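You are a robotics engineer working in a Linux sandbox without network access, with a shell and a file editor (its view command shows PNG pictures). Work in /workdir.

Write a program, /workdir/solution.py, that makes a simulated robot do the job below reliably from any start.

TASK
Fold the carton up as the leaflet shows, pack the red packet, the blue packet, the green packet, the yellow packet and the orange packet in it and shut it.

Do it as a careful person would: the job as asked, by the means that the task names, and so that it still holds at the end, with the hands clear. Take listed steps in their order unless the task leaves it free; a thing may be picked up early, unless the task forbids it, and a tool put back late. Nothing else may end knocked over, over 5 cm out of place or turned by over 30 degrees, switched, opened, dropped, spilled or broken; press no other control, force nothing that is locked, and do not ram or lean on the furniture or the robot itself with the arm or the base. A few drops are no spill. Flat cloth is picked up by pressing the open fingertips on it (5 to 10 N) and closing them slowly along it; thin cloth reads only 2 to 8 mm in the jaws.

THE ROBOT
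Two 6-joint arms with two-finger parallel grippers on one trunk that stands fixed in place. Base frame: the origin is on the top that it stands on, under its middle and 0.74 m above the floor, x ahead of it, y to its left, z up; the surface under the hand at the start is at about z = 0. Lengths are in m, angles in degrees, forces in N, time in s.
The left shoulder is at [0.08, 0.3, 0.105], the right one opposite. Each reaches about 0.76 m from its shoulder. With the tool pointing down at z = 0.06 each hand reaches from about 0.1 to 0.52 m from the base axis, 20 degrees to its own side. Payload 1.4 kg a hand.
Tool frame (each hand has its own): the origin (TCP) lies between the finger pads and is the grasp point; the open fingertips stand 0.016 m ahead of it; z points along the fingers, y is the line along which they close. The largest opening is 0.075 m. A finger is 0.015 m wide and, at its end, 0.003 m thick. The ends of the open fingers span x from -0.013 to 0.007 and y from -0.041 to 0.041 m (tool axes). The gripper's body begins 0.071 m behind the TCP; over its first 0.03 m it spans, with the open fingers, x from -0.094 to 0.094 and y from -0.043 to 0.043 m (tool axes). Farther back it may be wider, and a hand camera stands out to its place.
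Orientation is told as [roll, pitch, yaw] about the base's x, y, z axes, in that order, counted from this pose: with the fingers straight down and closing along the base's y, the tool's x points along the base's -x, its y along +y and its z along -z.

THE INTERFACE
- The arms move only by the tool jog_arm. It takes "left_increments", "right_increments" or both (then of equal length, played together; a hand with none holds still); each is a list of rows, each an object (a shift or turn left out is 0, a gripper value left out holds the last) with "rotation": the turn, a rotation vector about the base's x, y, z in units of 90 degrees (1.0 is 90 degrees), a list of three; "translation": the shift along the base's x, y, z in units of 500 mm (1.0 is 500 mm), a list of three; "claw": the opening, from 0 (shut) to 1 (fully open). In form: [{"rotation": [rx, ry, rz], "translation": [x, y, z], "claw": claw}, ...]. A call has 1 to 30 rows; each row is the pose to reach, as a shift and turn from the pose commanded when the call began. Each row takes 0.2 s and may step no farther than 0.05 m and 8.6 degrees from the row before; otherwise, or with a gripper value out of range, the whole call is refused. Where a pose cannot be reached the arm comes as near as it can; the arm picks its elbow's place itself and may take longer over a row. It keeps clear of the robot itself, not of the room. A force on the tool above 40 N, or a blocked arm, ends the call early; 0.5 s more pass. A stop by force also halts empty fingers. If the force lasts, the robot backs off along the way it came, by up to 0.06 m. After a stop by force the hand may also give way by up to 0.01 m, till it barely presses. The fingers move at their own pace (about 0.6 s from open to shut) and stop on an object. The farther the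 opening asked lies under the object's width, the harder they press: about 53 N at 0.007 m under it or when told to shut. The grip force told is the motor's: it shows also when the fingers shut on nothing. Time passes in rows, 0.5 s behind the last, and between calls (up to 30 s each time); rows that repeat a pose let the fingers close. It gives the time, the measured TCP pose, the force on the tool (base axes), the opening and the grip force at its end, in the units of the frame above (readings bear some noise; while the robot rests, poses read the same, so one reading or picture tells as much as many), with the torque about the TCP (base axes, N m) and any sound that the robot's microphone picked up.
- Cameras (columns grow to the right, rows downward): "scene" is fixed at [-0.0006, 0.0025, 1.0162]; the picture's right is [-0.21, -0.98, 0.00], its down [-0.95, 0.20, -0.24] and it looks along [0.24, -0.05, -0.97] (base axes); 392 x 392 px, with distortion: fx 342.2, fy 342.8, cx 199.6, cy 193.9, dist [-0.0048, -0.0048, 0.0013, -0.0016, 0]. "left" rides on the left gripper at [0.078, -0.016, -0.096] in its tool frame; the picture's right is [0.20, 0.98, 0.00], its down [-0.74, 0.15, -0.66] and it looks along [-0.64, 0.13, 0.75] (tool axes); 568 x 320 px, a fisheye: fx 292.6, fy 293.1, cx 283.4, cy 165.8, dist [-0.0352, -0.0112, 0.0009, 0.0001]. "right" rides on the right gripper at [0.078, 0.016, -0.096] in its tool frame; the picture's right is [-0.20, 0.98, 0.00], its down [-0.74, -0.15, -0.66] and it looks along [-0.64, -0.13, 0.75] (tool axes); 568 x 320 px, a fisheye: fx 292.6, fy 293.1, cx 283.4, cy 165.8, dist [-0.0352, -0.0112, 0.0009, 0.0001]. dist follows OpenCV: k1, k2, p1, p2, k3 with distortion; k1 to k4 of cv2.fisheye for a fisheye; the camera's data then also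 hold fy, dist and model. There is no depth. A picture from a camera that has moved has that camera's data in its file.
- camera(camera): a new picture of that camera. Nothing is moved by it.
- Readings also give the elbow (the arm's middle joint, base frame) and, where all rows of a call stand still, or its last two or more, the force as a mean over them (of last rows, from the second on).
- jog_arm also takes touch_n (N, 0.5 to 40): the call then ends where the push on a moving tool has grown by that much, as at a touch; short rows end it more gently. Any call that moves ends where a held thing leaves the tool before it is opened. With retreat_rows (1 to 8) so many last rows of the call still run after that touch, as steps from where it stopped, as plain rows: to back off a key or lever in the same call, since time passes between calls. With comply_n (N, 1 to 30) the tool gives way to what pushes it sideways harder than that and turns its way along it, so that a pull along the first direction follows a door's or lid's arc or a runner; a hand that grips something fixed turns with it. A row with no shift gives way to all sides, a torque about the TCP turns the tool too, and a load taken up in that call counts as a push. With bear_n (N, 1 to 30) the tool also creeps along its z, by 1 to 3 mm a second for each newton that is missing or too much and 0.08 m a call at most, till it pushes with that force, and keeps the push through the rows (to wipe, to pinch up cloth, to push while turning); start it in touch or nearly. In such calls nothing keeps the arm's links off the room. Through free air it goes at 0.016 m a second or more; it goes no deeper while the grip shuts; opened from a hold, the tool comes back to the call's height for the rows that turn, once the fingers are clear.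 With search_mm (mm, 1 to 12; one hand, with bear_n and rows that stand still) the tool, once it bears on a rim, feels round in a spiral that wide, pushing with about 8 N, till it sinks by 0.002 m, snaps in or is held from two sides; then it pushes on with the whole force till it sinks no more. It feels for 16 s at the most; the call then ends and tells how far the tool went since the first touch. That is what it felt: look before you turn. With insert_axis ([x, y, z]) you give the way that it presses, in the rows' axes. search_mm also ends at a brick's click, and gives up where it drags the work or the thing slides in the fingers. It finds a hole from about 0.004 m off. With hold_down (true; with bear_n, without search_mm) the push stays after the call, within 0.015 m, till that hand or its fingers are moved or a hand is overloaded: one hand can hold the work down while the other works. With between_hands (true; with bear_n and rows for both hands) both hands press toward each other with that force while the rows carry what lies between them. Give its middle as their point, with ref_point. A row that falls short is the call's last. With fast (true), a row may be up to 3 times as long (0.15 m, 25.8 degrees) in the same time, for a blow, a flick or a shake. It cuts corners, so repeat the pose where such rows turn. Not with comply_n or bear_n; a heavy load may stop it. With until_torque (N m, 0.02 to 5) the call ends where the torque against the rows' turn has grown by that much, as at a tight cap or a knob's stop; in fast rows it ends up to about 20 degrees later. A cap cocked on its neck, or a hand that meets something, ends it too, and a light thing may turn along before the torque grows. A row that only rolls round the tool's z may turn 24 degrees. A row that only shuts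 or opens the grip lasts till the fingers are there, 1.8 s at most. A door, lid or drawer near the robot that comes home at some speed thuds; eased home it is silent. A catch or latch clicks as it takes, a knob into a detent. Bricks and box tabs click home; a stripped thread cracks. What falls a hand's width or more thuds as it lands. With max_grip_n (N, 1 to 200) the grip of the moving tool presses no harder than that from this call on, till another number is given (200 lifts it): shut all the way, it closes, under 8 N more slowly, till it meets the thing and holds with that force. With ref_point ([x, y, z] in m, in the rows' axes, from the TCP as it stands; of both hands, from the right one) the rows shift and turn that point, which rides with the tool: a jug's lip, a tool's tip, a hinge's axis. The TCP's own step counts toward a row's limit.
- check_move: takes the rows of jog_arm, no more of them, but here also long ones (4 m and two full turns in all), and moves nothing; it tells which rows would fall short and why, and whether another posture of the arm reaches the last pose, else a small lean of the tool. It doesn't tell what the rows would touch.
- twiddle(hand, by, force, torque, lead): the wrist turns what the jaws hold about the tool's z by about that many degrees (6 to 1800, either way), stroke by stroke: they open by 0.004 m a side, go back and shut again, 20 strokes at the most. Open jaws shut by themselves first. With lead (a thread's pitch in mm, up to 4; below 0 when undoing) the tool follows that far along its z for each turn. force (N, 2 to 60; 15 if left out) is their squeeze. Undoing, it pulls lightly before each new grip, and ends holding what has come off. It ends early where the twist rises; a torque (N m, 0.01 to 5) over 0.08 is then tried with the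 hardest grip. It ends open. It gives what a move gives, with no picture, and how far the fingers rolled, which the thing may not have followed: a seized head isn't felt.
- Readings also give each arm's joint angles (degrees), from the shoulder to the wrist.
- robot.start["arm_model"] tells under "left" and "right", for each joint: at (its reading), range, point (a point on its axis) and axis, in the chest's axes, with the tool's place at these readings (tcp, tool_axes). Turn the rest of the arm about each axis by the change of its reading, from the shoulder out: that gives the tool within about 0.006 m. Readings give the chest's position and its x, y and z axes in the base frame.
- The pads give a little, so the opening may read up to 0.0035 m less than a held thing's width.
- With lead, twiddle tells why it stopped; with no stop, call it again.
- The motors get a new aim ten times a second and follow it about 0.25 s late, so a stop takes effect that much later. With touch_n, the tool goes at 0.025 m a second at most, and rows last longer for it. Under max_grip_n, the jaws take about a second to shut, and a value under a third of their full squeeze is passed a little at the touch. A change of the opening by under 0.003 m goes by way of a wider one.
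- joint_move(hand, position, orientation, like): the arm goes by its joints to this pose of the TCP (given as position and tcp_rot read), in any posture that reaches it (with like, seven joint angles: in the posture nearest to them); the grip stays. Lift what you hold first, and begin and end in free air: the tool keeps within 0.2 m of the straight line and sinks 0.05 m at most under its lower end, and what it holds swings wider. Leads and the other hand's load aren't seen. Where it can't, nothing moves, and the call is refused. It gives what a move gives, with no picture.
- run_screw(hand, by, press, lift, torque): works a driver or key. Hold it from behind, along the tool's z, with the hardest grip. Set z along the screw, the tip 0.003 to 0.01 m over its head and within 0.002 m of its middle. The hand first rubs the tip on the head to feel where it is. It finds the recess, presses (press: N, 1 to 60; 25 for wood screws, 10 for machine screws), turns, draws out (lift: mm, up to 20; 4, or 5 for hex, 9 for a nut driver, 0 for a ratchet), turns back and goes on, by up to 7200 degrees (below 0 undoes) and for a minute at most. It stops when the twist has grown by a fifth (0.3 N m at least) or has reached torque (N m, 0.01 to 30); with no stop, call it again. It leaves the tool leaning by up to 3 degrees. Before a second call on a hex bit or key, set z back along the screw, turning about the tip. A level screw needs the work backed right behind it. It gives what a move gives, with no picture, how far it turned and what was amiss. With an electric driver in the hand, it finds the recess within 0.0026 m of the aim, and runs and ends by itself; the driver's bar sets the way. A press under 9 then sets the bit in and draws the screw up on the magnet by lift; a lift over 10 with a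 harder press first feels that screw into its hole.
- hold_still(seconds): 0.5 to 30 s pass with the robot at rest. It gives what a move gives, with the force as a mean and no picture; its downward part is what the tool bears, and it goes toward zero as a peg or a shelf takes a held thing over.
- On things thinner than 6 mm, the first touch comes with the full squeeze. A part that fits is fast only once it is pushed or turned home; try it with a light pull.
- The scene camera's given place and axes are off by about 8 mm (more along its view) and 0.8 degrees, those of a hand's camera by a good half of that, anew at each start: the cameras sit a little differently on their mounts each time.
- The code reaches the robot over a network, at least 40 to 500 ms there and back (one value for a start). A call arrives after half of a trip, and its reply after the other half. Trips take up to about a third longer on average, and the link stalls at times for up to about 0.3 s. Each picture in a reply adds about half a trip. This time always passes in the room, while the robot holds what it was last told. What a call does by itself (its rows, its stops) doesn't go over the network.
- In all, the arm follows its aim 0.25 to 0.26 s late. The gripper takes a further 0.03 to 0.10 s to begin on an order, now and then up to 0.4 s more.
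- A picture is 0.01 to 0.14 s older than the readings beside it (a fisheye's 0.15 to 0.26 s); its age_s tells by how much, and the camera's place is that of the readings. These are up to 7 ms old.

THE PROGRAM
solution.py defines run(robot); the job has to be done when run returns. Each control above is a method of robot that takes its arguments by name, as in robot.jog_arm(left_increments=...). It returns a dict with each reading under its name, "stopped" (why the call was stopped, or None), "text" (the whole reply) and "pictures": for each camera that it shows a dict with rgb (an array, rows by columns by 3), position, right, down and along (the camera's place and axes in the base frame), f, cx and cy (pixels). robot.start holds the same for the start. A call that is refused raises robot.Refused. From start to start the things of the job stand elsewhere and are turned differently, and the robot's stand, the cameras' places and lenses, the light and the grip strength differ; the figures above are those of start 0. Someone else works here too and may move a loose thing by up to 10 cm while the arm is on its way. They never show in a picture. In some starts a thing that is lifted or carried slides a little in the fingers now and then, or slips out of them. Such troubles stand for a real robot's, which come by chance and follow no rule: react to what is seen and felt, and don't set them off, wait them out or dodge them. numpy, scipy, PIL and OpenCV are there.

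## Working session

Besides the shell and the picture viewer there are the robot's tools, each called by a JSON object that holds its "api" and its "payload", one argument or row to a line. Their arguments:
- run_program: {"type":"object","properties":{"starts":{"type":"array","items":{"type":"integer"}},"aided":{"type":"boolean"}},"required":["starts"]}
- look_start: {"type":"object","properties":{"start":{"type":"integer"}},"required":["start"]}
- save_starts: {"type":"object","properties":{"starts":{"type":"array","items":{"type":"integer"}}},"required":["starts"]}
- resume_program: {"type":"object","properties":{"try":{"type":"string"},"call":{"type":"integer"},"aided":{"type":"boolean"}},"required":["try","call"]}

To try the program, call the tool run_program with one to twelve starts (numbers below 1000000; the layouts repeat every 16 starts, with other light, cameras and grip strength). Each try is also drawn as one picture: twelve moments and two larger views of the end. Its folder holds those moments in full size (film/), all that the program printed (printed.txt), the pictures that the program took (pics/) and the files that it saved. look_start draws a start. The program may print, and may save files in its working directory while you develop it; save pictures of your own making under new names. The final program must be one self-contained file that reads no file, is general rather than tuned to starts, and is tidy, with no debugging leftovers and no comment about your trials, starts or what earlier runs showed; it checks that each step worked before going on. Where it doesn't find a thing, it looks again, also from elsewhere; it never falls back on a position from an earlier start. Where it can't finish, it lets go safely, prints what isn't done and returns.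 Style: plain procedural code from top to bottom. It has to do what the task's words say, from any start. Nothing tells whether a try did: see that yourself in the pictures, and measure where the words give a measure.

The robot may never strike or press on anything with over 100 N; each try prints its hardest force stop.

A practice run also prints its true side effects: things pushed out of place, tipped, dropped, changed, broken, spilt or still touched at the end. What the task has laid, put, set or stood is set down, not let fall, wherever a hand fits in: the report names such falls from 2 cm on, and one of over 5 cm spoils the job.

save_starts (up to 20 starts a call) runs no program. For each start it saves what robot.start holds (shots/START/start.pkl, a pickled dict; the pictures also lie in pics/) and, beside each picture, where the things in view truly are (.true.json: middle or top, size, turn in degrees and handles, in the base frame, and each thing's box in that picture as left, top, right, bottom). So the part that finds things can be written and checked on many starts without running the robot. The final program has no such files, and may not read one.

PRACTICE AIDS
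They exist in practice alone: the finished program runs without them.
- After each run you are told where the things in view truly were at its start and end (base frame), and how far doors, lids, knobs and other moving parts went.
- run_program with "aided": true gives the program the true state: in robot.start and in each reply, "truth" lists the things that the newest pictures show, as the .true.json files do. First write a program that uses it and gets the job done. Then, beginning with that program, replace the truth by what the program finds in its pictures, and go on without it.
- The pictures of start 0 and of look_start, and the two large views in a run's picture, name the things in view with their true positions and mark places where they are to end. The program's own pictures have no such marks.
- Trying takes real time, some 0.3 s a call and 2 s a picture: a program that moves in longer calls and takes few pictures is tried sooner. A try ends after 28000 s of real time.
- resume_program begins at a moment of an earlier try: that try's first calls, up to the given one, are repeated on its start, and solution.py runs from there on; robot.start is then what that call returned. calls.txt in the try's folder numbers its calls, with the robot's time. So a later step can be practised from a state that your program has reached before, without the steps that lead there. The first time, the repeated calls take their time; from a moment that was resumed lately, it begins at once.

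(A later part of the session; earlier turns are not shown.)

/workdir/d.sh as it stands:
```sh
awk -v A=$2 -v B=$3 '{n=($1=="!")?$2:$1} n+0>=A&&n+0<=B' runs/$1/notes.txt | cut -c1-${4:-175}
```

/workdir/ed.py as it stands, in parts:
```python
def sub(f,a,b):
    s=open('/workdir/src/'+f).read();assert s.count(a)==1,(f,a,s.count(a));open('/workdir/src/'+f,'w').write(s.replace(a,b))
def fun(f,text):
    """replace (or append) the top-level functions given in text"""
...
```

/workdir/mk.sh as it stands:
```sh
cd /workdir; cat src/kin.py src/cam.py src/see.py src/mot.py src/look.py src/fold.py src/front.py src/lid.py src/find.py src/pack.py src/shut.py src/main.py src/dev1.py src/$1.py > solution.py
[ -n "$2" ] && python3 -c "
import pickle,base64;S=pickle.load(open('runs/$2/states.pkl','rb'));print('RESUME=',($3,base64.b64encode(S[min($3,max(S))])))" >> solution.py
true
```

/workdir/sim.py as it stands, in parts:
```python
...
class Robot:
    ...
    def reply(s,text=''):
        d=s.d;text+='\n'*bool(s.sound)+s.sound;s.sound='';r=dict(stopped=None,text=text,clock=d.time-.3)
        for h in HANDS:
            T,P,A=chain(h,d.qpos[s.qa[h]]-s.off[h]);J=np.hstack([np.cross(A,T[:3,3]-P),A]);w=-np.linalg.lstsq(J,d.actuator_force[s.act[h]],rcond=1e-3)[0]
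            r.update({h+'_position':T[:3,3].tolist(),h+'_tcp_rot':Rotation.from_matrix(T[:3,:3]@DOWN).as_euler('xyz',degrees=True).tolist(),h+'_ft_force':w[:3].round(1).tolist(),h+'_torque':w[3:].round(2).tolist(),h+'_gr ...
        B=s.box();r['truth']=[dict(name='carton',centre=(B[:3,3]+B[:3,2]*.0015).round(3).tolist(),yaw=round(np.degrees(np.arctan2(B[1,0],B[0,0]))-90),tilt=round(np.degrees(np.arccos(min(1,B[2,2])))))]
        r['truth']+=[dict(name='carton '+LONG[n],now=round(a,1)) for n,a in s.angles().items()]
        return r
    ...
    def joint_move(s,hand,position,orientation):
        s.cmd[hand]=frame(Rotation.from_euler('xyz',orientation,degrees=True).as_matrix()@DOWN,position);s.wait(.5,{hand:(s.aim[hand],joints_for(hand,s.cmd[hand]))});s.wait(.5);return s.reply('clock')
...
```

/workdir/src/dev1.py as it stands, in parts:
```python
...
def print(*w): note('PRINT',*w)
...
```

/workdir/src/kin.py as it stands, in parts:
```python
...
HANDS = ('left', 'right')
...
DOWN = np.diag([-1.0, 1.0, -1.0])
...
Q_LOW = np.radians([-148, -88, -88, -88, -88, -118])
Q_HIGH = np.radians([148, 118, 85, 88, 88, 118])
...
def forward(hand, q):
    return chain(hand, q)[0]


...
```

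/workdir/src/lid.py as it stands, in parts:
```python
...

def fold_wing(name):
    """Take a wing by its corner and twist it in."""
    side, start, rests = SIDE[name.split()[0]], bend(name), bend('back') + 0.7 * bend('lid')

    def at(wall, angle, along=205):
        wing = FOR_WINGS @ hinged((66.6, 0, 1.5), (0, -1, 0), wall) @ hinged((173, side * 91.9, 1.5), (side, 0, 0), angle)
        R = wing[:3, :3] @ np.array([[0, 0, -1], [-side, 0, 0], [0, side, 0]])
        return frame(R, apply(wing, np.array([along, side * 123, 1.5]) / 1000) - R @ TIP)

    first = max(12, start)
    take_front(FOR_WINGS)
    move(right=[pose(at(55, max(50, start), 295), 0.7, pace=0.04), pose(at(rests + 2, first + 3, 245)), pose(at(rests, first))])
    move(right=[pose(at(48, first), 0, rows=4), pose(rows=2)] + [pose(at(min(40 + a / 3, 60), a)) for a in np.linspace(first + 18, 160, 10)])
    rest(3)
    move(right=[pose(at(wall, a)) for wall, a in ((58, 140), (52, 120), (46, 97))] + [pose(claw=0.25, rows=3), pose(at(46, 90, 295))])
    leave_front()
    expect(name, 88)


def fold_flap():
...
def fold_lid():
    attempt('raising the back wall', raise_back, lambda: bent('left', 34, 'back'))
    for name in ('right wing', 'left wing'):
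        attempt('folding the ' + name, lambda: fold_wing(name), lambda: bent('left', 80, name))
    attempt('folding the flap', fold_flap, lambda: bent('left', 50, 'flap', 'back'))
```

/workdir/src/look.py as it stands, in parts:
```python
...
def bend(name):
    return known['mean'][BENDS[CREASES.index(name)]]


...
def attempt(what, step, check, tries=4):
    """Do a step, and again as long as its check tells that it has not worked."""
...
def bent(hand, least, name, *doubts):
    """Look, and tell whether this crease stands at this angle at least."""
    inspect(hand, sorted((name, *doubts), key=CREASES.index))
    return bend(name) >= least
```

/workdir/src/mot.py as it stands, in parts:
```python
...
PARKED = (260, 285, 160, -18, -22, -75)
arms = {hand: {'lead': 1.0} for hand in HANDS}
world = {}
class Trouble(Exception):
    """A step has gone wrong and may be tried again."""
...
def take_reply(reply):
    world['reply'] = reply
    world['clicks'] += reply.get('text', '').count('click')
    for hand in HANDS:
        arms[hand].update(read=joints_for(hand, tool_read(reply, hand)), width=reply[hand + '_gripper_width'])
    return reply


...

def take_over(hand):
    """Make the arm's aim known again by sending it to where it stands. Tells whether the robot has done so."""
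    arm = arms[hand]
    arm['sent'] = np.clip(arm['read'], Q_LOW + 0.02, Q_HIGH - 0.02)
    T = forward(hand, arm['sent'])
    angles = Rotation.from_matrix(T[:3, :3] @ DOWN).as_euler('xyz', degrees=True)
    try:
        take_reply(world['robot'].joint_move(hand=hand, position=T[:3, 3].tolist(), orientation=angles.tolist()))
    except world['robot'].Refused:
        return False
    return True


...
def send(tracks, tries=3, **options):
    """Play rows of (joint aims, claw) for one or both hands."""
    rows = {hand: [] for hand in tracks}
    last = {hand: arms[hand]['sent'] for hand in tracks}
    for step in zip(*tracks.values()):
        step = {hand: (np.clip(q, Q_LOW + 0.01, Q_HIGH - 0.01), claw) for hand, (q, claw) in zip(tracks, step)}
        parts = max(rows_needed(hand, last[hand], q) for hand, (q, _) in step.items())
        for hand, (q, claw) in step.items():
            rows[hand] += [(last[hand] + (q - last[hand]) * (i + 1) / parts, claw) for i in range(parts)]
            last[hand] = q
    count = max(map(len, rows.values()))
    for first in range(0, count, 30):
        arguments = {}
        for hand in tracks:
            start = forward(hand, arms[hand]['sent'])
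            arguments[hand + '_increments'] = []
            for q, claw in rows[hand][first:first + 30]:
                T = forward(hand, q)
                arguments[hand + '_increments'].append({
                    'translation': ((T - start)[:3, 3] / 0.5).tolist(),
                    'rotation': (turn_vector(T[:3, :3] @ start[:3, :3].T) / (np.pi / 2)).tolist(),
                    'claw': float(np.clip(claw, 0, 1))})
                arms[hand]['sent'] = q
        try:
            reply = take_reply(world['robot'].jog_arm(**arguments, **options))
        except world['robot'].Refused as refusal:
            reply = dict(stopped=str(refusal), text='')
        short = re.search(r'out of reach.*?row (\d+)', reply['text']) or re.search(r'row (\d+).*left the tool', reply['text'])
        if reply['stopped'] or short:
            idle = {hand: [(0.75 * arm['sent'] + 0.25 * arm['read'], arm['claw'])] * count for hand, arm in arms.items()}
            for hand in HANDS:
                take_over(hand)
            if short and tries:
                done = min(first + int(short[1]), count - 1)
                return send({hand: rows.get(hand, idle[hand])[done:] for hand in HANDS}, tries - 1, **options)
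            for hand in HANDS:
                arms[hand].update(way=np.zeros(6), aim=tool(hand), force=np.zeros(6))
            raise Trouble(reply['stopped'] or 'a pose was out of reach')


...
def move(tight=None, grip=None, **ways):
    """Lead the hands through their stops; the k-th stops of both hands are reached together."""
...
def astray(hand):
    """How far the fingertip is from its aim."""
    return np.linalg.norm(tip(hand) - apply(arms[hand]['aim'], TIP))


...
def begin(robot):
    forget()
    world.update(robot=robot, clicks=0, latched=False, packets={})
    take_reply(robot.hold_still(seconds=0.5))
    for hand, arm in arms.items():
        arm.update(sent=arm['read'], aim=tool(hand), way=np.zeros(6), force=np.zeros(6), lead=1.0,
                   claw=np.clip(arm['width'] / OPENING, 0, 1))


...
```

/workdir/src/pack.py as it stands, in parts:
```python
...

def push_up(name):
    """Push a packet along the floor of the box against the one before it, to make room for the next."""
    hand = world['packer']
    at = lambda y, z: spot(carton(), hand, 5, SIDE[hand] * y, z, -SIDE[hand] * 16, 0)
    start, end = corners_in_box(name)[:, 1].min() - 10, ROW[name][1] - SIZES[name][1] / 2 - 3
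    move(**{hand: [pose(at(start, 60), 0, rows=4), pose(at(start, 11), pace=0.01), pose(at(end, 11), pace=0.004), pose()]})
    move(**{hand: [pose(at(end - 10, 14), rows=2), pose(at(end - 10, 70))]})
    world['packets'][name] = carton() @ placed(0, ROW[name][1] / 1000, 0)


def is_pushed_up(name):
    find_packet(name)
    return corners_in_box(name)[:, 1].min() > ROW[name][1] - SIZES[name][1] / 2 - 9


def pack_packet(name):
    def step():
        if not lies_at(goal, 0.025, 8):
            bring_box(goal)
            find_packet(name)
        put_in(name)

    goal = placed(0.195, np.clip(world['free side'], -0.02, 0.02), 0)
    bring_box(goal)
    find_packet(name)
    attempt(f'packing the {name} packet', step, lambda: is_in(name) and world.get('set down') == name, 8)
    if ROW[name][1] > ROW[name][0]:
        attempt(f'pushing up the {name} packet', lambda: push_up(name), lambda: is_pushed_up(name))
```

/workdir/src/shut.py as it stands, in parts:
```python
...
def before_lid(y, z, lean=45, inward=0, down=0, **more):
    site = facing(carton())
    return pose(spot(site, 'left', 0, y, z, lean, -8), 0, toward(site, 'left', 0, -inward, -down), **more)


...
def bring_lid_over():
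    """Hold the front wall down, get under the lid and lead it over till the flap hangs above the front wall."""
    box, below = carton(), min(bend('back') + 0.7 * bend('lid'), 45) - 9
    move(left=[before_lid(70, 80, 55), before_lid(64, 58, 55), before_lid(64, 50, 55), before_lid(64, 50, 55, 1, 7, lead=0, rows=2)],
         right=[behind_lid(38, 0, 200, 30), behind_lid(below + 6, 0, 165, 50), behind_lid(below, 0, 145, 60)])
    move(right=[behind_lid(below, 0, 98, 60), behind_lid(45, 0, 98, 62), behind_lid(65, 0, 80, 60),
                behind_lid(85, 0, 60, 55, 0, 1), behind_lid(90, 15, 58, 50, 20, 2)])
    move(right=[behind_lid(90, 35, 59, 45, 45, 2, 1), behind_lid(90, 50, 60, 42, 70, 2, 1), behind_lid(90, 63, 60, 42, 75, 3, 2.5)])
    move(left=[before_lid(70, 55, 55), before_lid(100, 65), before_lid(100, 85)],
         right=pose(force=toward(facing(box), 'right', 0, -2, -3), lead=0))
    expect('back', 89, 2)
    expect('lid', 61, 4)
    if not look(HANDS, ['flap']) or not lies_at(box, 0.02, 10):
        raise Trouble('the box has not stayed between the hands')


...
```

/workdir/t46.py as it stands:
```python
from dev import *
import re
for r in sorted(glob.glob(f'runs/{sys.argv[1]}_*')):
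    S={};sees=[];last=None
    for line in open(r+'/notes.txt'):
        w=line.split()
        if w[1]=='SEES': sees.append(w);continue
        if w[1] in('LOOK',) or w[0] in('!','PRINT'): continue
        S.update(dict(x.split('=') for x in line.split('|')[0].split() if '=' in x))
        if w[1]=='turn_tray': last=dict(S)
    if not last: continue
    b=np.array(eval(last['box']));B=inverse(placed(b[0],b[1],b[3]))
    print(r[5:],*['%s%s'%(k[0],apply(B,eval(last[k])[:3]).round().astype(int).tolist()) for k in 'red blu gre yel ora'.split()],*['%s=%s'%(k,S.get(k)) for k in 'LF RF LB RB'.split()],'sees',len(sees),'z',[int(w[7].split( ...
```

```bash
cd /workdir && . ./env.sh && python3 - <<'E'
import glob,re,numpy as np
T=[];F=[]
for f in glob.glob('runs/06[123]*/notes.txt'):
    for l in open(f):
        m=re.match(r'\d+ SEES (\w+) ([\d.]+) (-?\d+) \S+ err (\S+)',l)
        if m: (T if np.hypot(*eval(m[4])[:2])<30 else F).append((float(m[2]),int(m[3]),m[1]))
print(len(T),sorted(T)[:14]);print(sorted(F))
from ed import *
fun('mot.py','''def take_over(hand):
    """Make the arm's aim known again by sending it to where it stands."""
    arm = arms[hand]
    arm.update(sent=np.clip(arm['read'], Q_LOW + 0.02, Q_HIGH - 0.02), adrift=False)
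    T = forward(hand, arm['sent'])
    angles = Rotation.from_matrix(T[:3, :3] @ DOWN).as_euler('xyz', degrees=True)
    try:
        take_reply(world['robot'].joint_move(hand=hand, position=T[:3, 3].tolist(), orientation=angles.tolist()))
    except world['robot'].Refused:
        arm['adrift'] = True
''')
sub('mot.py','''    rows = {hand: [] for hand in tracks}
''','''    for hand in tracks:
        if arms[hand]['adrift']:
            take_over(hand)
    rows = {hand: [] for hand in tracks}
''')
sub('mot.py',"arms = {hand: {'lead': 1.0} for hand in HANDS}","arms = {hand: {} for hand in HANDS}")
sub('mot.py',"force=np.zeros(6), lead=1.0,\n","force=np.zeros(6), lead=1.0, adrift=False,\n")
sub('mot.py',"if short and tries:","if short and tries and 'other arm' not in reply['text']:")
sub('shut.py',"""    move(left=[before_lid(70, 55, 55)""","""    if astray('right') > 0.014:
        raise Trouble('the lid is caught on something')
    move(left=[before_lid(70, 55, 55)""")
sub('pack.py',"def push_up(name):","def push_up(name, beyond):")
sub('pack.py',"SIZES[name][1] / 2 - 3\n","SIZES[name][1] / 2 - 3 + beyond\n")
sub('pack.py',"SIZES[name][1] / 2 - 9","SIZES[name][1] / 2 - 11")
sub('pack.py',"        attempt(f'pushing up the {name} packet', lambda: push_up(name),","        beyond = itertools.count(1, 4)\n        attempt(f'pushing up the {name} packet', lambda: push_up(name, next(beyond)),")
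sub('lid.py',"def fold_wing(name):","def fold_wing(name, corner):")
sub('lid.py',"along=205","along=corner")
sub('lid.py',"""    for name in ('right wing', 'left wing'):
        attempt('folding the ' + name, lambda: fold_wing(name), lambda: bent('left', 80, name))
""","""    for name in ('left wing', 'right wing'):
        grips = itertools.cycle((206, 211, 202))
        attempt('folding the ' + name, lambda: fold_wing(name, next(grips)), lambda: bent('left', 85, name))
""")
E
grep -h "push_up" runs/063_start{20,27,29,30,35,44}/notes.txt | grep "=" | cut -c1-100 | head -20; sed -i 's/turn_tray/turn_box/' t46.py; python3 t46.py 063;  grep -h "bring_lid_over" runs/06[123]*/notes.txt | grep "L=6" | sed 's/.*| r//' | cut -d' ' -f3 | tr '\n' ' '; cat > src/e29.py <<'E'

def main():
    for name in ('left wing', 'right wing', 'right wing', 'left wing'):
        fold_wing(name, 206 if bend(name) < 40 else 211); bent('left', 85, name)
    fold_flap(); bent('left', 50, 'flap', 'back')
    fold_flap(); bent('left', 50, 'flap', 'back')
E
sh mk.sh e29 063_start34 168
```

```text
374 [(0.35, 0, 'yellow'), (0.42, 1, 'red'), (0.45, 3, 'yellow'), (0.46, 2, 'green'), (0.47, 2, 'green'), (0.48, 9, 'green'), (0.49, 4, 'orange'), (0.49, 8, 'blue'), (0.5, 8, 'orange'), (0.51, 7, 'orange'), (0.54, 3, 'yellow'), (0.54, 4, 'yellow'), (0.56, 7, 'yellow'), (0.57, 7, 'orange')]
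[(0.34, 0, 'orange'), (0.38, 0, 'orange'), (0.39, 0, 'orange'), (0.44, 0, 'orange'), (0.45, 1, 'yellow'), (0.55, 4, 'orange')]
243 push_up blu=202,9,12,178,0 | r 1,13,9 e-3,-2,-2 f-2,-4,0 w0/41
244 push_up LB=87 | r 4,4,72 e1,-1,2 f-1,0,-3 w0/42
247 push_up blu=202,20,12,-180,0 | l 5,16,10 e2,2,-1 f1,-5,0 w0/44
271 push_up gre=197,-16,13,179,0 | r 3,-13,10 e-1,-1,-1 f-2,-4,0 w0/45
275 push_up gre=197,-15,13,179,0 | r 3,-12,10 e0,1,-1 f-2,-4,0 w0/42
279 push_up gre=197,-14,13,179,0 | r 3,-12,11 e0,1,0 f-1,-4,0 w0/44
303 push_up blu=202,20,12,-180,0 yel=195,-40,12,-1,0 | r 0,-36,11 e-2,0,0 f-2,-3,0 w0/45
248 push_up blu=200,10,12,180,0 | r 1,11,10 e0,-3,-1 f-1,-4,0 w0/44
252 push_up blu=200,21,12,-180,0 | l 3,17,9 e2,2,-2 f3,-6,0 w0/44
279 push_up gre=199,-16,13,180,0 | r 1,-16,11 e0,-2,0 f-1,-4,-1 w0/40
307 push_up gre=199,-14,13,180,0 yel=199,-40,12,180,0 | r 1,-37,10 e0,-2,-1 f-2,-3,0 w0/46
308 push_up gre=199,-13,13,180,0 yel=199,-39,12,180,0 | r 1,-45,72 e1,0,2 f-1,0,-3 w0/46
253 push_up blu=193,13,12,179,0 | r 6,8,10 e0,-3,-1 f-2,-3,-1 w0/41
254 push_up blu=193,14,12,179,0 | r 7,2,71 e1,0,1 f-1,1,-3 w0/41
281 push_up gre=195,-12,13,179,0 | r 6,-18,12 e0,-1,1 f-2,-4,0 w0/42
312 push_up gre=195,-11,13,180,0 yel=190,-37,12,180,0 | r 6,-41,10 e-1,-1,-1 f-3,-4,-1 w0/42
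244 push_up blu=188,60,12,-179,0 | l 15,13,10 e1,0,-1 f2,-6,0 w0/39
271 push_up gre=191,33,13,-179,0 | l 15,-14,10 e0,1,-1 f2,-5,-1 w0/44
307 push_up yel=191,4,12,-179,0 | r 15,-37,10 e0,1,-1 f-1,-3,-1 w0/40
244 push_up blu=206,56,12,180,0 | l -3,17,11 e2,1,0 f2,-5,-1 w0/46
063_start20 r[4, 61, 13] b[5, 34, 12] g[0, 1, 13] y[-3, -25, 12] o[-4, -66, 12] LF=90 RF=90 LB=90 RB=90 sees 25 z [-1, -4, -3, 0, -2, 0, -2, 2, -7, -7, -5, -5]
063_start22 r[141, 314, 19] b[63, 294, 18] g[89, 217, 19] y[90, -280, 18] o[147, -346, 18] LF=90 RF=90 LB=88 RB=88 sees 15 z [-3, -5, 3, 1, 1, 0, 3, -4, -3, -8, -4, -4]
063_start27 r[-2, 63, 13] b[1, 36, 12] g[0, 1, 13] y[0, -25, 12] o[0, -63, 12] LF=90 RF=90 LB=89 RB=90 sees 25 z [-5, -8, 0, -2, -1, -4, 0, -5, -5, -9, -7, -1]
063_start29 r[1, 63, 13] b[0, 28, 12] g[2, 2, 13] y[-3, -25, 12] o[-4, -64, 12] LF=90 RF=90 LB=90 RB=89 sees 24 z [-6, -6, -4, 0, 0, -3, -6, -9, -7, 0, -1, -2]
063_start30 r[-3, 60, 13] b[-2, 33, 12] g[2, 6, 13] y[1, -23, 12] o[-4, -66, 12] LF=90 RF=90 LB=89 RB=90 sees 28 z [-5, -9, 0, -3, -1, -1, -5, -6, -9, -11, -1, -1]
063_start34 r[6, 64, 13] b[9, 34, 12] g[8, -3, 13] y[4, -29, 12] o[5, -70, 12] LF=90 RF=90 LB=96 RB=87 sees 26 z [-5, -3, 3, 0, 3, 6, -5, 3, 4, -2, -4, -3]
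063_start35 r[1, 60, 13] b[1, 33, 12] g[0, 5, 13] y[3, -22, 12] o[-2, -64, 12] LF=90 RF=90 LB=90 RB=90 sees 25 z [-3, -6, 0, 2, 2, -5, -3, -8, -9, -6, -1, -7]
063_start44 r[1, 58, 13] b[4, 32, 12] g[0, 3, 13] y[2, -23, 12] o[3, -66, 12] LF=90 RF=90 LB=89 RB=90 sees 24 z [-4, -4, -6, 0, -1, 0, 2, -10, -5, -9, -8, -1]
e-2,-4,2 e0,-4,3 e-4,-8,3 e-2,-4,1 e0,-2,0 e-1,-6,2 e-2,-5,1 e-14,-4,28 e0,-5,1 e-1,-4,0 e-12,-5,25 e-11,-4,25 e0,-5,1 e-12,-3,28 e-2,-4,-1 e-1,-4,-1 e-2,-3,0 e-1,-2,0 e1,-5,2 e-1,-4,1 e0,-4,0 e-1,-4,2 e-1,-3,2 
```

{"api": "resume_program", "payload": {
  "try": "063_start34",
  "call": 168,
  "aided": true
}}

```text
start 34: the program ran to its end; ended at 537 s after 37 calls; force stops 0; side effects: spares box front is still touched; spares box inner is still touched; picture: runs/064_start34/film.png
truly, at the start (base frame, m): carton middle [0.186, -0.055, 0.002], turned -77.0 degrees; red packet middle [0.377, 0.264, 0.019], turned -55.0 degrees; blue packet middle [0.298, 0.282, 0.018], turned -55.0 degrees; green packet middle [0.287, 0.201, 0.019], turned -55.0 degrees; yellow packet middle [0.268, -0.389, 0.018], turned 110.0 degrees; orange packet middle [0.33, -0.324, 0.018], turned 110.0 degrees; left order board middle [0.315, 0.257, 0.005], turned -145.0 degrees; right order board middle [0.299, -0.357, 0.005], turned 20.0 degrees; carton right lid wing middle [0.382, -0.122, 0.002], turned to 0.0 degrees (shut 90.0, open 0.0); carton right back ear middle [0.299, -0.152, 0.002], turned to 0.0 degrees (shut 90.0, open 0.0); carton left lid wing middle [0.334, 0.09, 0.002], turned to 0.0 degrees (shut 90.0, open 0.0); carton right side middle [0.212, -0.171, 0.002], turned to 0.0 degrees (shut 90.0, open 0.0); carton leaflet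 middle [0.577, -0.096, 0.133], turned -92.0 degrees; carton left back ear middle [0.246, 0.08, 0.002], turned to 0.0 degrees (shut 90.0, open 0.0); orange t-shirt middle [0.411, 0.579, 0.035], its own corners (two of the hem, then the upper outer ends) [[0.383, 0.545, 0.006], [0.394, 0.603, 0.005], [0.379, 0.665, 0.005], [0.448, 0.531, 0.005]], the middle of its top edge [0.427, 0.635, 0.026], 20% lying open; carton lid middle [0.355, -0.017, 0.002], turned to -0.0 degrees (shut 90.0, open 0.0)
truly, at the end (base frame, m): carton middle [0.262, 0.023, 0.002], turned 162.0 degrees; red packet middle [0.377, 0.264, 0.019], turned -55.0 degrees; carton inside top [0.262, 0.021, 0.003], turned 162.0 degrees; blue packet middle [0.298, 0.282, 0.018], turned -55.0 degrees; green packet middle [0.287, 0.201, 0.019], turned -55.0 degrees; carton inner wall middle [0.281, 0.08, 0.026], turned to 102.6 degrees (shut 90.0, open 0.0); carton front wall middle [0.283, 0.086, 0.024], turned to 90.0 degrees (shut 90.0, open 0.0); carton wall top middle [0.282, 0.083, 0.047], turned to 77.9 degrees (shut 90.0, open 0.0); carton right lid wing middle [0.133, -0.079, 0.088], turned to 89.6 degrees (shut 90.0, open 0.0); carton left side middle [0.355, -0.007, 0.024], turned to 88.7 degrees (shut 90.0, open 0.0); carton lid flap middle [0.199, -0.173, 0.126], turned to -5.7 degrees (shut 90.0, open 0.0); carton lid middle [0.218, -0.116, 0.073], turned to 0.3 degrees (shut 90.0, open 0.0); carton left back ear middle [0.311, -0.06, 0.025], turned to 88.0 degrees (shut 90.0, open 0.0); carton back wall middle [0.237, -0.057, 0.017], turned to 42.2 degrees (shut 90.0, open 0.0); carton right side middle [0.17, 0.052, 0.024], turned to 88.7 degrees (shut 90.0, open 0.0); carton right back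 ear middle [0.174, -0.017, 0.025], turned to 86.9 degrees (shut 90.0, open 0.0)
truly, parts that move: carton right lid wing turns from 90 (shut) to 0 (open) degrees: 0 at the start, 0 to 155.7 on the way, 89.6 at the end; carton right back ear turns from 90 (shut) to 0 (open) degrees: 0 at the start, -28.1 to 151.6 on the way, 86.9 at the end; carton left lid wing turns from 90 (shut) to 0 (open) degrees: 0 at the start, 0 to 154 on the way, 88.3 at the end; carton right side turns from 90 (shut) to 0 (open) degrees: 0 at the start, 0 to 146.8 on the way, 88.7 at the end; carton left back ear turns from 90 (shut) to 0 (open) degrees: 0 at the start, -32.3 to 153.1 on the way, 88 at the end; carton lid turns from 90 (shut) to 0 (open) degrees: -0 at the start, -0.8 to 12.2 on the way, 0.3 at the end; carton left side turns from 90 (shut) to 0 (open) degrees: 0 at the start, 0 to 147.8 on the way, 88.7 at the end; carton left front ear turns from 90 (shut) to 0 (open) degrees: -0 at the start, -32.3 to 154.1 on the way, 89.6 at the end
```

```bash
cd /workdir && sh d.sh 064_start34 168 210 200; ls; wc -l src/*.py | tail -40
```

```text
172 take_front box=249,17,2,261,0 B=41 F=91 I=101 LB=88 LF=90 LS=88 L=1 P=1 RF=90 RS=89 T=79 red=377,264,19,-55,0 blu=298,282,18,-55,0 gre=287,201,19,-55,0 yel=268,-389,18,110,0 ora=330,-324,18,110,0 
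173 fold_wing box=250,17,2,261,0 LF=91 L=0 | r 174,114,101 e0,-1,-2 f1,1,2 w53/0
175 fold_wing box=248,22,2,257,0 I=102 LF=90 LW=153 L=3 P=-17 T=78 | r 133,79,133 e4,5,6 f1,1,5 w2/52
176 rest box=249,23,2,257,0 LW=154 L=2
177 fold_wing box=249,24,2,256,0 LW=88 P=-6 | r 207,102,188 e-1,3,0 f-2,-2,-4 w19/0
178 leave_front box=249,23,2,256,0 F=90 I=101 | l -64,74,79 e-2,4,4 f-1,0,-2 w34/0
181 LOOK l 0.64 256,23,-104 err 7,0,0 P=0(+6) LW=79(-10) 3s
182 take_front box=263,20,2,253,0 B=42 I=103 LS=89 L=-1 | l -63,51,21 e1,-2,-1 f0,-2,1 w9/36
183 fold_wing box=263,21,2,253,0 | r 165,-116,98 e2,3,-1 f2,0,2 w53/0
185 fold_wing box=260,22,3,251,1 L=2 P=-16 RW=156 | r 123,-52,129 e-3,-2,1 f-3,-1,1 w2/52
186 rest
187 fold_wing box=261,21,2,252,0 P=-6 RW=90 | r 198,-83,191 e-3,0,4 f0,0,-2 w19/0
188 leave_front I=102 T=77 | l -63,56,79 e2,2,4 f0,0,-2 w34/0
191 LOOK l 0.63 268,20,-108 err 7,-1,0 P=0(+5) LW=79(-10) RW=91 2s
192 take_front box=262,23,2,252,0 I=103 L=0 T=78 | l -62,53,19 e0,-1,-3 f0,0,1 w9/36
   ! 193 jog_arm right hand out of reach, row 12 (row 12: the arm would meet the robot's body
   ! 196 jog_arm right hand out of reach, row 1 (row 1: the arm would meet the robot's body
   ! 199 jog_arm right hand out of reach, row 1 (row 1: the arm would meet the robot's body
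   ! 202 jog_arm right hand out of reach, row 1 (row 1: the arm would meet the robot's body
204 fold_wing | r 164,-84,134 e0,0,0 f0,1,0 w53/0
br.sh
br2.sh
cnt.sh
d.sh
dev.py
ed.py
env.sh
final.sh
kin0.py
last.sh
local.py
mk.sh
mont.py
notes.txt
old
pics
runs
shots
sim.py
solution.py
src
start0
t.py
t1.py
t10.py
t11.py
t12.py
t13.py
t14.py
t15.py
t16.py
t2.py
t20.py
t21.py
t22.py
t23.py
t24.py
t25.py
t26.py
t27.py
t28.py
t3.py
t30.py
t31.py
t32.py
t4.py
t40.py
t41.py
t42.py
t43.py
t44.py
t45.py
t46.py
t47.py
t5.py
t50.py
t51.py
t52.py
t6.py
t7.py
t8.py
t9.py
tr.py
tr2.py
v
    9 src/e11.py
    5 src/e12.py
    8 src/e13.py
   11 src/e14.py
    8 src/e15.py
    6 src/e16.py
    7 src/e17.py
    3 src/e18.py
   19 src/e2.py
   14 src/e20.py
    2 src/e21.py
   19 src/e22.py
   20 src/e23.py
    2 src/e24.py
    2 src/e25.py
    8 src/e26.py
    2 src/e27.py
    3 src/e28.py
    6 src/e29.py
   21 src/e3.py
   26 src/e4.py
   22 src/e5.py
   32 src/e6.py
   26 src/e7.py
   22 src/e8.py
   15 src/e9.py
   45 src/find.py
  140 src/fold.py
  142 src/front.py
    5 src/head.py
   98 src/kin.py
   92 src/lid.py
  141 src/look.py
   32 src/main.py
  251 src/mot.py
    1 src/off0.py
  159 src/pack.py
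  307 src/see.py
   72 src/shut.py
 2000 total
```

```bash
cd /workdir && cat src/lid.py
```

```text
# ---------------------------------------------------------------- the back wall and the lid
FOR_WINGS, FOR_LID = placed(0.27, 0.02, -108), placed(0.265, 0.02, -85)


def on_lid(wall, lid, along, off=0):
    """y and z of a point on the lid, seen from the side; off counts outward."""
    return profile((45, wall), (along, wall + lid), (off, wall + lid - 90))


def at_front(box, z=22):
    return spot(facing(box), 'left', 45, 63, z, 0, -5)


def take_front(goal=None):
    """Take the front wall with the left hand, and slide the tray to the goal."""
    box = carton()
    way = [pose(at_front(box, 75), 0.5, pace=0.04), pose(at_front(box)), pose(claw=0.07, rows=3), pose(rows=2)]
    if goal is not None:
        way += [pose(at_front(goal), rows=4), pose(force=(0, 0, -3), lead=0)]
        expect_at(goal)
    move(left=way)


def leave_front():
    move(left=[pose(claw=0.45, force=(0, 0, 0), rows=3), pose(), *raised('left', 0.075)])


def raise_back():
    """Tip the tray by its front wall, catch the lid on a finger and push the back wall up against the ears."""
    def behind(site, y, z, lean, gap=75, pitch=0):
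        return pose(spot(facing(site), 'right', -25, y, z, lean, pitch, finger=gap / 2), gap / 75)

    box, goal = carton(), placed(0.26, 0, -88)
    tipped = nose_down(goal, 22)
    take_front()
    move(left=[pose(at_front(nose_down(box, 22))), pose(at_front(tipped))], right=behind(tipped, 290, -25, 62))
    move(right=behind(tipped, 228, -28, 62))
    move(left=pose(at_front(goal), force=(0, 0, -3), rows=5), right=behind(goal, *on_lid(35, 0, 108), 58))
    move(right=[behind(goal, *on_lid(wall, lid, 104, 2), lean, 50, -15)
                for wall, lid, lean in ((55, 0, 52), (72, 0, 45), (90, 0, 40), (90, 12, 35))])
    rest(3)
    move(right=[behind(goal, *on_lid(wall, 0, along, 2), 45, 60) for wall, along in ((80, 104), (60, 105), (38, 115), (38, 180))])
    leave_front()
    expect_at(goal)
    expect('base', 0, 0.05)
    expect('back', 44)
    expect('lid', 1, 3)


def fold_wing(name, corner):
    """Take a wing by its corner and twist it in."""
    side, start, rests = SIDE[name.split()[0]], bend(name), bend('back') + 0.7 * bend('lid')

    def at(wall, angle, along=corner):
        wing = FOR_WINGS @ hinged((66.6, 0, 1.5), (0, -1, 0), wall) @ hinged((173, side * 91.9, 1.5), (side, 0, 0), angle)
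        R = wing[:3, :3] @ np.array([[0, 0, -1], [-side, 0, 0], [0, side, 0]])
        return frame(R, apply(wing, np.array([along, side * 123, 1.5]) / 1000) - R @ TIP)

    first = max(12, start)
    take_front(FOR_WINGS)
    move(right=[pose(at(55, max(50, start), 295), 0.7, pace=0.04), pose(at(rests + 2, first + 3, 245)), pose(at(rests, first))])
    move(right=[pose(at(48, first), 0, rows=4), pose(rows=2)] + [pose(at(min(40 + a / 3, 60), a)) for a in np.linspace(first + 18, 160, 10)])
    rest(3)
    move(right=[pose(at(wall, a)) for wall, a in ((58, 140), (52, 120), (46, 97))] + [pose(claw=0.25, rows=3), pose(at(46, 90, 295))])
    leave_front()
    expect(name, 88)


def fold_flap():
    wall, start = bend('back') + 0.7 * bend('lid'), bend('flap')

    def at(wall, angle, out=14):
        return spot(facing(FOR_LID), 'right', 0, *profile((168, wall), (out, wall + angle)), 90 - wall - angle, -20)

    take_front(FOR_LID)
    move(right=[pose(at(wall, min(start, 25), 55), 0.8, pace=0.04), pose(at(wall, start))])
    move(right=[pose(claw=0, rows=4), pose(rows=2)] + [pose(at(wall + (18 - wall) * k, start + (108 - start) * k)) for k in np.linspace(0.2, 1, 5)])
    rest(3)
    move(right=[pose(at(22, 75)), pose(at(wall - 12, 55), 0.2, rows=3), pose(at(wall - 2, 35, 20), 0.7), pose(at(wall - 2, 25, 55))])
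    leave_front()
    expect('back', 27)
    expect('flap', 60)


def fold_lid():
    attempt('raising the back wall', raise_back, lambda: bent('left', 34, 'back'))
    for name in ('left wing', 'right wing'):
        grips = itertools.cycle((206, 211, 202))
        attempt('folding the ' + name, lambda: fold_wing(name, next(grips)), lambda: bent('left', 85, name))
    attempt('folding the flap', fold_flap, lambda: bent('left', 50, 'flap', 'back'))
```

```bash
cd /workdir && cat src/head.py src/kin.py src/mot.py
```

```text
"""Fold a flat carton into a box, pack five packets in it and shut its lid.

A model of the carton's panels is fitted to the hand cameras' pictures after each step. The fit tells where the carton
lies, how far each crease stands, and how the soft arms and their cameras differ from what they read.
"""
import itertools
import re

import numpy as np
import cv2
from scipy.ndimage import gaussian_filter1d, maximum_filter, maximum_filter1d
from scipy.spatial.transform import Rotation

HANDS = ('left', 'right')
SIDE = {'left': 1.0, 'right': -1.0}

# ---------------------------------------------------------------- kinematics
DOWN = np.diag([-1.0, 1.0, -1.0])
FLANGE = np.array([[0.0, 0, 1], [0, 1, 0], [-1, 0, 0]])
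WRIST_TO_TCP = np.array([0.044, 0.0, 0.1663])
UPPER, FORE, FORE_RISE, WRIST = 0.264, 0.245, 0.06, 0.074
Q_LOW = np.radians([-148, -88, -88, -88, -88, -118])
Q_HIGH = np.radians([148, 118, 85, 88, 88, 118])


def rx(a):
    c, s = np.cos(a), np.sin(a)
    return np.array([[1, 0, 0], [0, c, -s], [0, s, c]])


def ry(a):
    c, s = np.cos(a), np.sin(a)
    return np.array([[c, 0, s], [0, 1, 0], [-s, 0, c]])


def rz(a):
    c, s = np.cos(a), np.sin(a)
    return np.array([[c, -s, 0], [s, c, 0], [0, 0, 1]])


def turn(vector):
    return cv2.Rodrigues(np.asarray(vector, float))[0]


def turn_vector(R):
    return Rotation.from_matrix(R).as_rotvec()


def frame(R=np.eye(3), p=(0, 0, 0)):
    T = np.eye(4)
    T[:3, :3], T[:3, 3] = R, p
    return T


def inverse(T):
    return frame(T[:3, :3].T, -T[:3, :3].T @ T[:3, 3])


def apply(T, points):
    return np.asarray(points, float) @ T[:3, :3].T + T[:3, 3]


def chain(hand, q):
    """The tool's frame, and a point and the axis of each joint."""
    R = rz(q[0])
    p = np.array([0.06, 0.3 * SIDE[hand], 0.105])
    points, axes = [p], [R[:, 2]]
    for link, rotation, angle, axis in (((0.02, 0, 0), ry, q[1], 1), ((0, 0, UPPER), ry, q[2], 1),
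                                        ((FORE, 0, FORE_RISE), ry, q[3], 1), ((WRIST, 0, 0), rz, q[4], 2),
                                        ((0, 0, 0), rx, q[5], 0)):
        p = p + R @ link
        points.append(p)
        axes.append(R[:, axis])
        R = R @ rotation(angle)
    R = R @ FLANGE
    return frame(R, p + R @ WRIST_TO_TCP), np.array(points), np.array(axes)


def forward(hand, q):
    return chain(hand, q)[0]


def joints_for(hand, T):
    """The joint angles of a tool frame; the elbow's lies outside its range where it is too far."""
    R = T[:3, :3]
    w = T[:3, 3] - R @ WRIST_TO_TCP - (0.06, 0.3 * SIDE[hand], 0.105)
    swing = np.arctan2(w[1], w[0])
    M = rz(-swing) @ R @ FLANGE.T
    pitch = np.arctan2(-M[2, 0], M[0, 0])
    lean = np.arcsin(np.clip(M[1, 0], -1, 1))
    roll = np.arctan2(-M[1, 2], M[1, 1])
    x = np.hypot(w[0], w[1]) - 0.02 - WRIST * np.cos(pitch)
    z = w[2] + WRIST * np.sin(pitch)
    fore = np.hypot(FORE, FORE_RISE)
    bend = np.arccos(np.clip((x * x + z * z - UPPER ** 2 - fore ** 2) / (2 * UPPER * fore), -1, 1))
    shoulder = np.arctan2(x, z) - np.arctan2(fore * np.sin(bend), UPPER + fore * np.cos(bend))
    elbow = bend - np.arctan2(FORE, FORE_RISE) if bend > 0 else -np.pi
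    return np.array([swing, shoulder, elbow, pitch - shoulder - elbow, lean, roll])


def tool_read(reply, hand):
    R = Rotation.from_euler('xyz', reply[hand + '_tcp_rot'], degrees=True).as_matrix() @ DOWN
    return frame(R, reply[hand + '_position'])


# ---------------------------------------------------------------- moving the soft arms
STIFFNESS = np.array([80.0, 80, 80, 10, 10, 10])
TIP = np.array([0.0015, 0.0, 0.016])
OPENING = 0.075
ROOM = np.eye(4)
PARKED = (260, 285, 160, -18, -22, -75)
arms = {hand: {} for hand in HANDS}
world = {}


class Trouble(Exception):
    """A step has gone wrong and may be tried again."""


class Unfinished(Exception):
    """The job cannot be finished."""


def take_reply(reply):
    world['reply'] = reply
    world['clicks'] += reply.get('text', '').count('click')
    for hand in HANDS:
        arms[hand].update(read=joints_for(hand, tool_read(reply, hand)), width=reply[hand + '_gripper_width'])
    return reply


def tool(hand):
    """Where the tool truly is, by the readings and the calibration."""
    return truly(hand, arms[hand]['read'], known['mean'][ARM[hand]])


def tip(hand):
    return apply(tool(hand), TIP)


def jacobian(hand, q):
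    T, points, axes = chain(hand, q)
    return np.hstack([np.cross(axes, apply(T, TIP) - points), axes]).T


def friction(q):
    """How far each joint trails its aim while it moves."""
    return np.radians([0.45, 0.55 + 0.11 * abs(5.4 + 8.1 * np.sin(q[1])), 1.07, 1.12, 1.0, 0.85])


def blend(A, B, share, R=None):
    """The tool frame part of the way along the fingertip's straight line, turned evenly or as given."""
    if R is None:
        R = turn(share * turn_vector(B[:3, :3] @ A[:3, :3].T)) @ A[:3, :3]
    return frame(R, apply(A, TIP) * (1 - share) + apply(B, TIP) * share - R @ TIP)


def joints_along(hand, A, B, count):
    """Joint angles from A to B. Where a joint's end lies across the shortest turn, the hand turns as its joints allow."""
    shares = np.linspace(0, 1, count + 1)
    by_joints = [truly(hand, q, known['mean'][ARM[hand]])[:3, :3] for q in np.linspace(joints_to(hand, A), joints_to(hand, B), count + 1)]
    for turns in ([None] * len(shares), by_joints):
        way = np.array([joints_to(hand, blend(A, B, share, R)) for share, R in zip(shares, turns)])
        if ((way[1:] > Q_LOW - 0.03) & (way[1:] < Q_HIGH + 0.03)).all():
            return way
    raise Trouble(f'the {hand} arm does not reach')


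def apart(A, B):
    return np.linalg.norm(A[:3, 3] - B[:3, 3]), np.degrees(np.linalg.norm(turn_vector(A[:3, :3] @ B[:3, :3].T)))


def take_over(hand):
    """Make the arm's aim known again by sending it to where it stands."""
    arm = arms[hand]
    arm.update(sent=np.clip(arm['read'], Q_LOW + 0.02, Q_HIGH - 0.02), adrift=False)
    T = forward(hand, arm['sent'])
    angles = Rotation.from_matrix(T[:3, :3] @ DOWN).as_euler('xyz', degrees=True)
    try:
        take_reply(world['robot'].joint_move(hand=hand, position=T[:3, 3].tolist(), orientation=angles.tolist()))
    except world['robot'].Refused:
        arm['adrift'] = True


def rows_needed(hand, start, end):
    """Into how many rows the way between two sets of joint angles has to be cut."""
    for parts in itertools.count(1):
        marks = [forward(hand, q) for q in np.linspace(start, end, parts + 1)]
        if np.less([apart(A, B) for A, B in zip(marks, marks[1:])], (0.045, 8.0)).all():
            return parts


def send(tracks, tries=3, **options):
    """Play rows of (joint aims, claw) for one or both hands."""
    for hand in tracks:
        if arms[hand]['adrift']:
            take_over(hand)
    rows = {hand: [] for hand in tracks}
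    last = {hand: arms[hand]['sent'] for hand in tracks}
    for step in zip(*tracks.values()):
        step = {hand: (np.clip(q, Q_LOW + 0.01, Q_HIGH - 0.01), claw) for hand, (q, claw) in zip(tracks, step)}
        parts = max(rows_needed(hand, last[hand], q) for hand, (q, _) in step.items())
        for hand, (q, claw) in step.items():
            rows[hand] += [(last[hand] + (q - last[hand]) * (i + 1) / parts, claw) for i in range(parts)]
            last[hand] = q
    count = max(map(len, rows.values()))
    for first in range(0, count, 30):
        arguments = {}
        for hand in tracks:
            start = forward(hand, arms[hand]['sent'])
            arguments[hand + '_increments'] = []
            for q, claw in rows[hand][first:first + 30]:
                T = forward(hand, q)
                arguments[hand + '_increments'].append({
                    'translation': ((T - start)[:3, 3] / 0.5).tolist(),
                    'rotation': (turn_vector(T[:3, :3] @ start[:3, :3].T) / (np.pi / 2)).tolist(),
                    'claw': float(np.clip(claw, 0, 1))})
                arms[hand]['sent'] = q
        try:
            reply = take_reply(world['robot'].jog_arm(**arguments, **options))
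        except world['robot'].Refused as refusal:
            reply = dict(stopped=str(refusal), text='')
        short = re.search(r'out of reach.*?row (\d+)', reply['text']) or re.search(r'row (\d+).*left the tool', reply['text'])
        if reply['stopped'] or short:
            idle = {hand: [(0.75 * arm['sent'] + 0.25 * arm['read'], arm['claw'])] * count for hand, arm in arms.items()}
            for hand in HANDS:
                take_over(hand)
            if short and tries and 'other arm' not in reply['text']:
                done = min(first + int(short[1]), count - 1)
                return send({hand: rows.get(hand, idle[hand])[done:] for hand in HANDS}, tries - 1, **options)
            for hand in HANDS:
                arms[hand].update(way=np.zeros(6), aim=tool(hand), force=np.zeros(6))
            raise Trouble(reply['stopped'] or 'a pose was out of reach')


def pose(T=None, claw=None, force=None, pace=0.02, rows=1, finger=0, lead=None, torque=(0, 0, 0)):
    """One stop on a hand's way: tool frame, claw, the force it bears on with (at finger mm along its y), and the way per row."""
    if force is not None:
        force = np.r_[force, np.cross(T[:3, 1] * finger / 1000, force) if finger else torque]
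    return dict(aim=T, claw=claw, force=force, pace=pace, rows=rows, lead=1.0 if lead is None and T is not None else lead)


def move(tight=None, grip=None, **ways):
    """Lead the hands through their stops; the k-th stops of both hands are reached together."""
    tracks, planned = {hand: [] for hand in ways}, {hand: dict(arms[hand]) for hand in ways}
    ways = {hand: way if isinstance(way, list) else [way] for hand, way in ways.items()}
    for k in range(max(map(len, ways.values()))):
        stops, count = {}, 1
        for hand, way in ways.items():
            stop = dict(way[k] if k < len(way) else pose())
            if stop['force'] is None and stop['aim'] is not None:
                stop['force'] = np.zeros(6)
            stops[hand] = stop = {key: planned[hand][key] if value is None else value for key, value in stop.items()}
            far, turned = apart(planned[hand]['aim'], stop['aim'])
            count = max(count, stop['rows'], int(max(far / stop['pace'], turned / 7.0)) + 1)
        for hand, stop in stops.items():
            arm = planned[hand]
            before, *way = joints_along(hand, arm['aim'], stop['aim'], count)
            for share, q in zip(np.arange(1, count + 1) / count, way):
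                force = arm['force'] * (1 - share) + np.asarray(stop['force']) * share
                arm['way'] = np.clip(arm['way'] + (q - before) / np.radians(0.15), -1, 1)
                lead = arm['way'] * friction(q) * (arm['lead'] * (1 - share) + stop['lead'] * share) + np.radians([0, -0.14, -0.15, 0, 0, 0])
                aim = q + lead + jacobian(hand, q).T @ force / STIFFNESS
                tracks[hand].append((aim, arm['claw'] + (stop['claw'] - arm['claw']) * share))
                before = q
            arm.update(aim=stop['aim'], claw=stop['claw'], lead=stop['lead'], force=np.asarray(stop['force'], float))
    for hand, track in tracks.items():
        track.append(track[-1])
        arms[hand].update(planned[hand])
    send(tracks, **({'max_grip_n': grip} if grip else {}))
    if tight:
        settle(list(ways), tight)


def settle(hands, tolerance):
    """Take out what friction has left between the free hands and their aims."""
    for _ in range(3):
        tracks = {}
        for hand in hands:
            arm = arms[hand]
            if not arm['force'].any() and astray(hand) > tolerance:
                q = joints_to(hand, arm['aim'])
                miss = np.clip(q - arm['read'], -0.03, 0.03)
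                counts = np.abs(miss) * np.linalg.norm(jacobian(hand, q)[:3], axis=0) > 0.4 * tolerance
                onward = np.sign(miss) * (arm['sent'] - arm['read']) > 0.4 * friction(q)
                aim = np.where(onward, arm['sent'] + miss, q + np.sign(miss) * friction(q) * 0.9)
                arm['way'] = np.where(counts, np.sign(miss), arm['way'])
                tracks[hand] = [(np.where(counts, aim, arm['sent']), arm['claw'])]
        if not tracks:
            return
        send(tracks)


def astray(hand):
    """How far the fingertip is from its aim."""
    return np.linalg.norm(tip(hand) - apply(arms[hand]['aim'], TIP))


def other(hand):
    return 'left' if hand == 'right' else 'right'


def cos_sin(degrees):
    return np.cos(np.radians(degrees)), np.sin(np.radians(degrees))


def spot(site, hand, x, y, z, lean=0, pitch=-10, yaw=0, finger=0):
    """A tool frame from its fingertip in mm; y, lean and finger count toward the hand's own side."""
    s = SIDE[hand]
    for eased in range(0, 30, 2):
        R = site[:3, :3] @ rz(np.radians(s * yaw)) @ rx(np.radians(-s * lean)) @ ry(np.radians(pitch - eased)) @ DOWN
        T = frame(R, apply(site, np.array([x, s * y, z]) / 1000) - R @ (TIP + [0, s * finger / 1000, 0]))
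        if joints_for(hand, T)[3] < np.radians(80):
            break
    return T


def toward(site, hand, x, y, z):
    return site[:3, :3] @ (x, SIDE[hand] * y, z)


def above(T, height=0.065, claw=None):
    return pose(frame(p=(0, 0, max(0, height - apply(T, TIP)[2]))) @ T, claw, pace=0.035)


def raised(hand, height=0.065):
    return [pose(force=(0, 0, 0), rows=2)] * bool(arms[hand]['force'].any()) + [above(arms[hand]['aim'], height)]


def rest(seconds):
    take_reply(world['robot'].hold_still(seconds=seconds))


def parked(hand):
    return pose(spot(ROOM, hand, *PARKED), pace=0.04)


def begin(robot):
    forget()
    world.update(robot=robot, clicks=0, latched=False, packets={})
    take_reply(robot.hold_still(seconds=0.5))
    for hand, arm in arms.items():
        arm.update(sent=arm['read'], aim=tool(hand), way=np.zeros(6), force=np.zeros(6), lead=1.0, adrift=False,
                   claw=np.clip(arm['width'] / OPENING, 0, 1))


def let_go():
    """Take the load off both hands, open them a little and lift them clear."""
    for hand, arm in arms.items():
        try:
            claw = min(1, arm['width'] / OPENING + 0.2)
            move(grip=200, **{hand: [pose(tool(hand), lead=0, rows=2), pose(claw=claw, rows=3), above(tool(hand), 0.085)]})
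        except Trouble as trouble:
            print('While letting go:', trouble)
```

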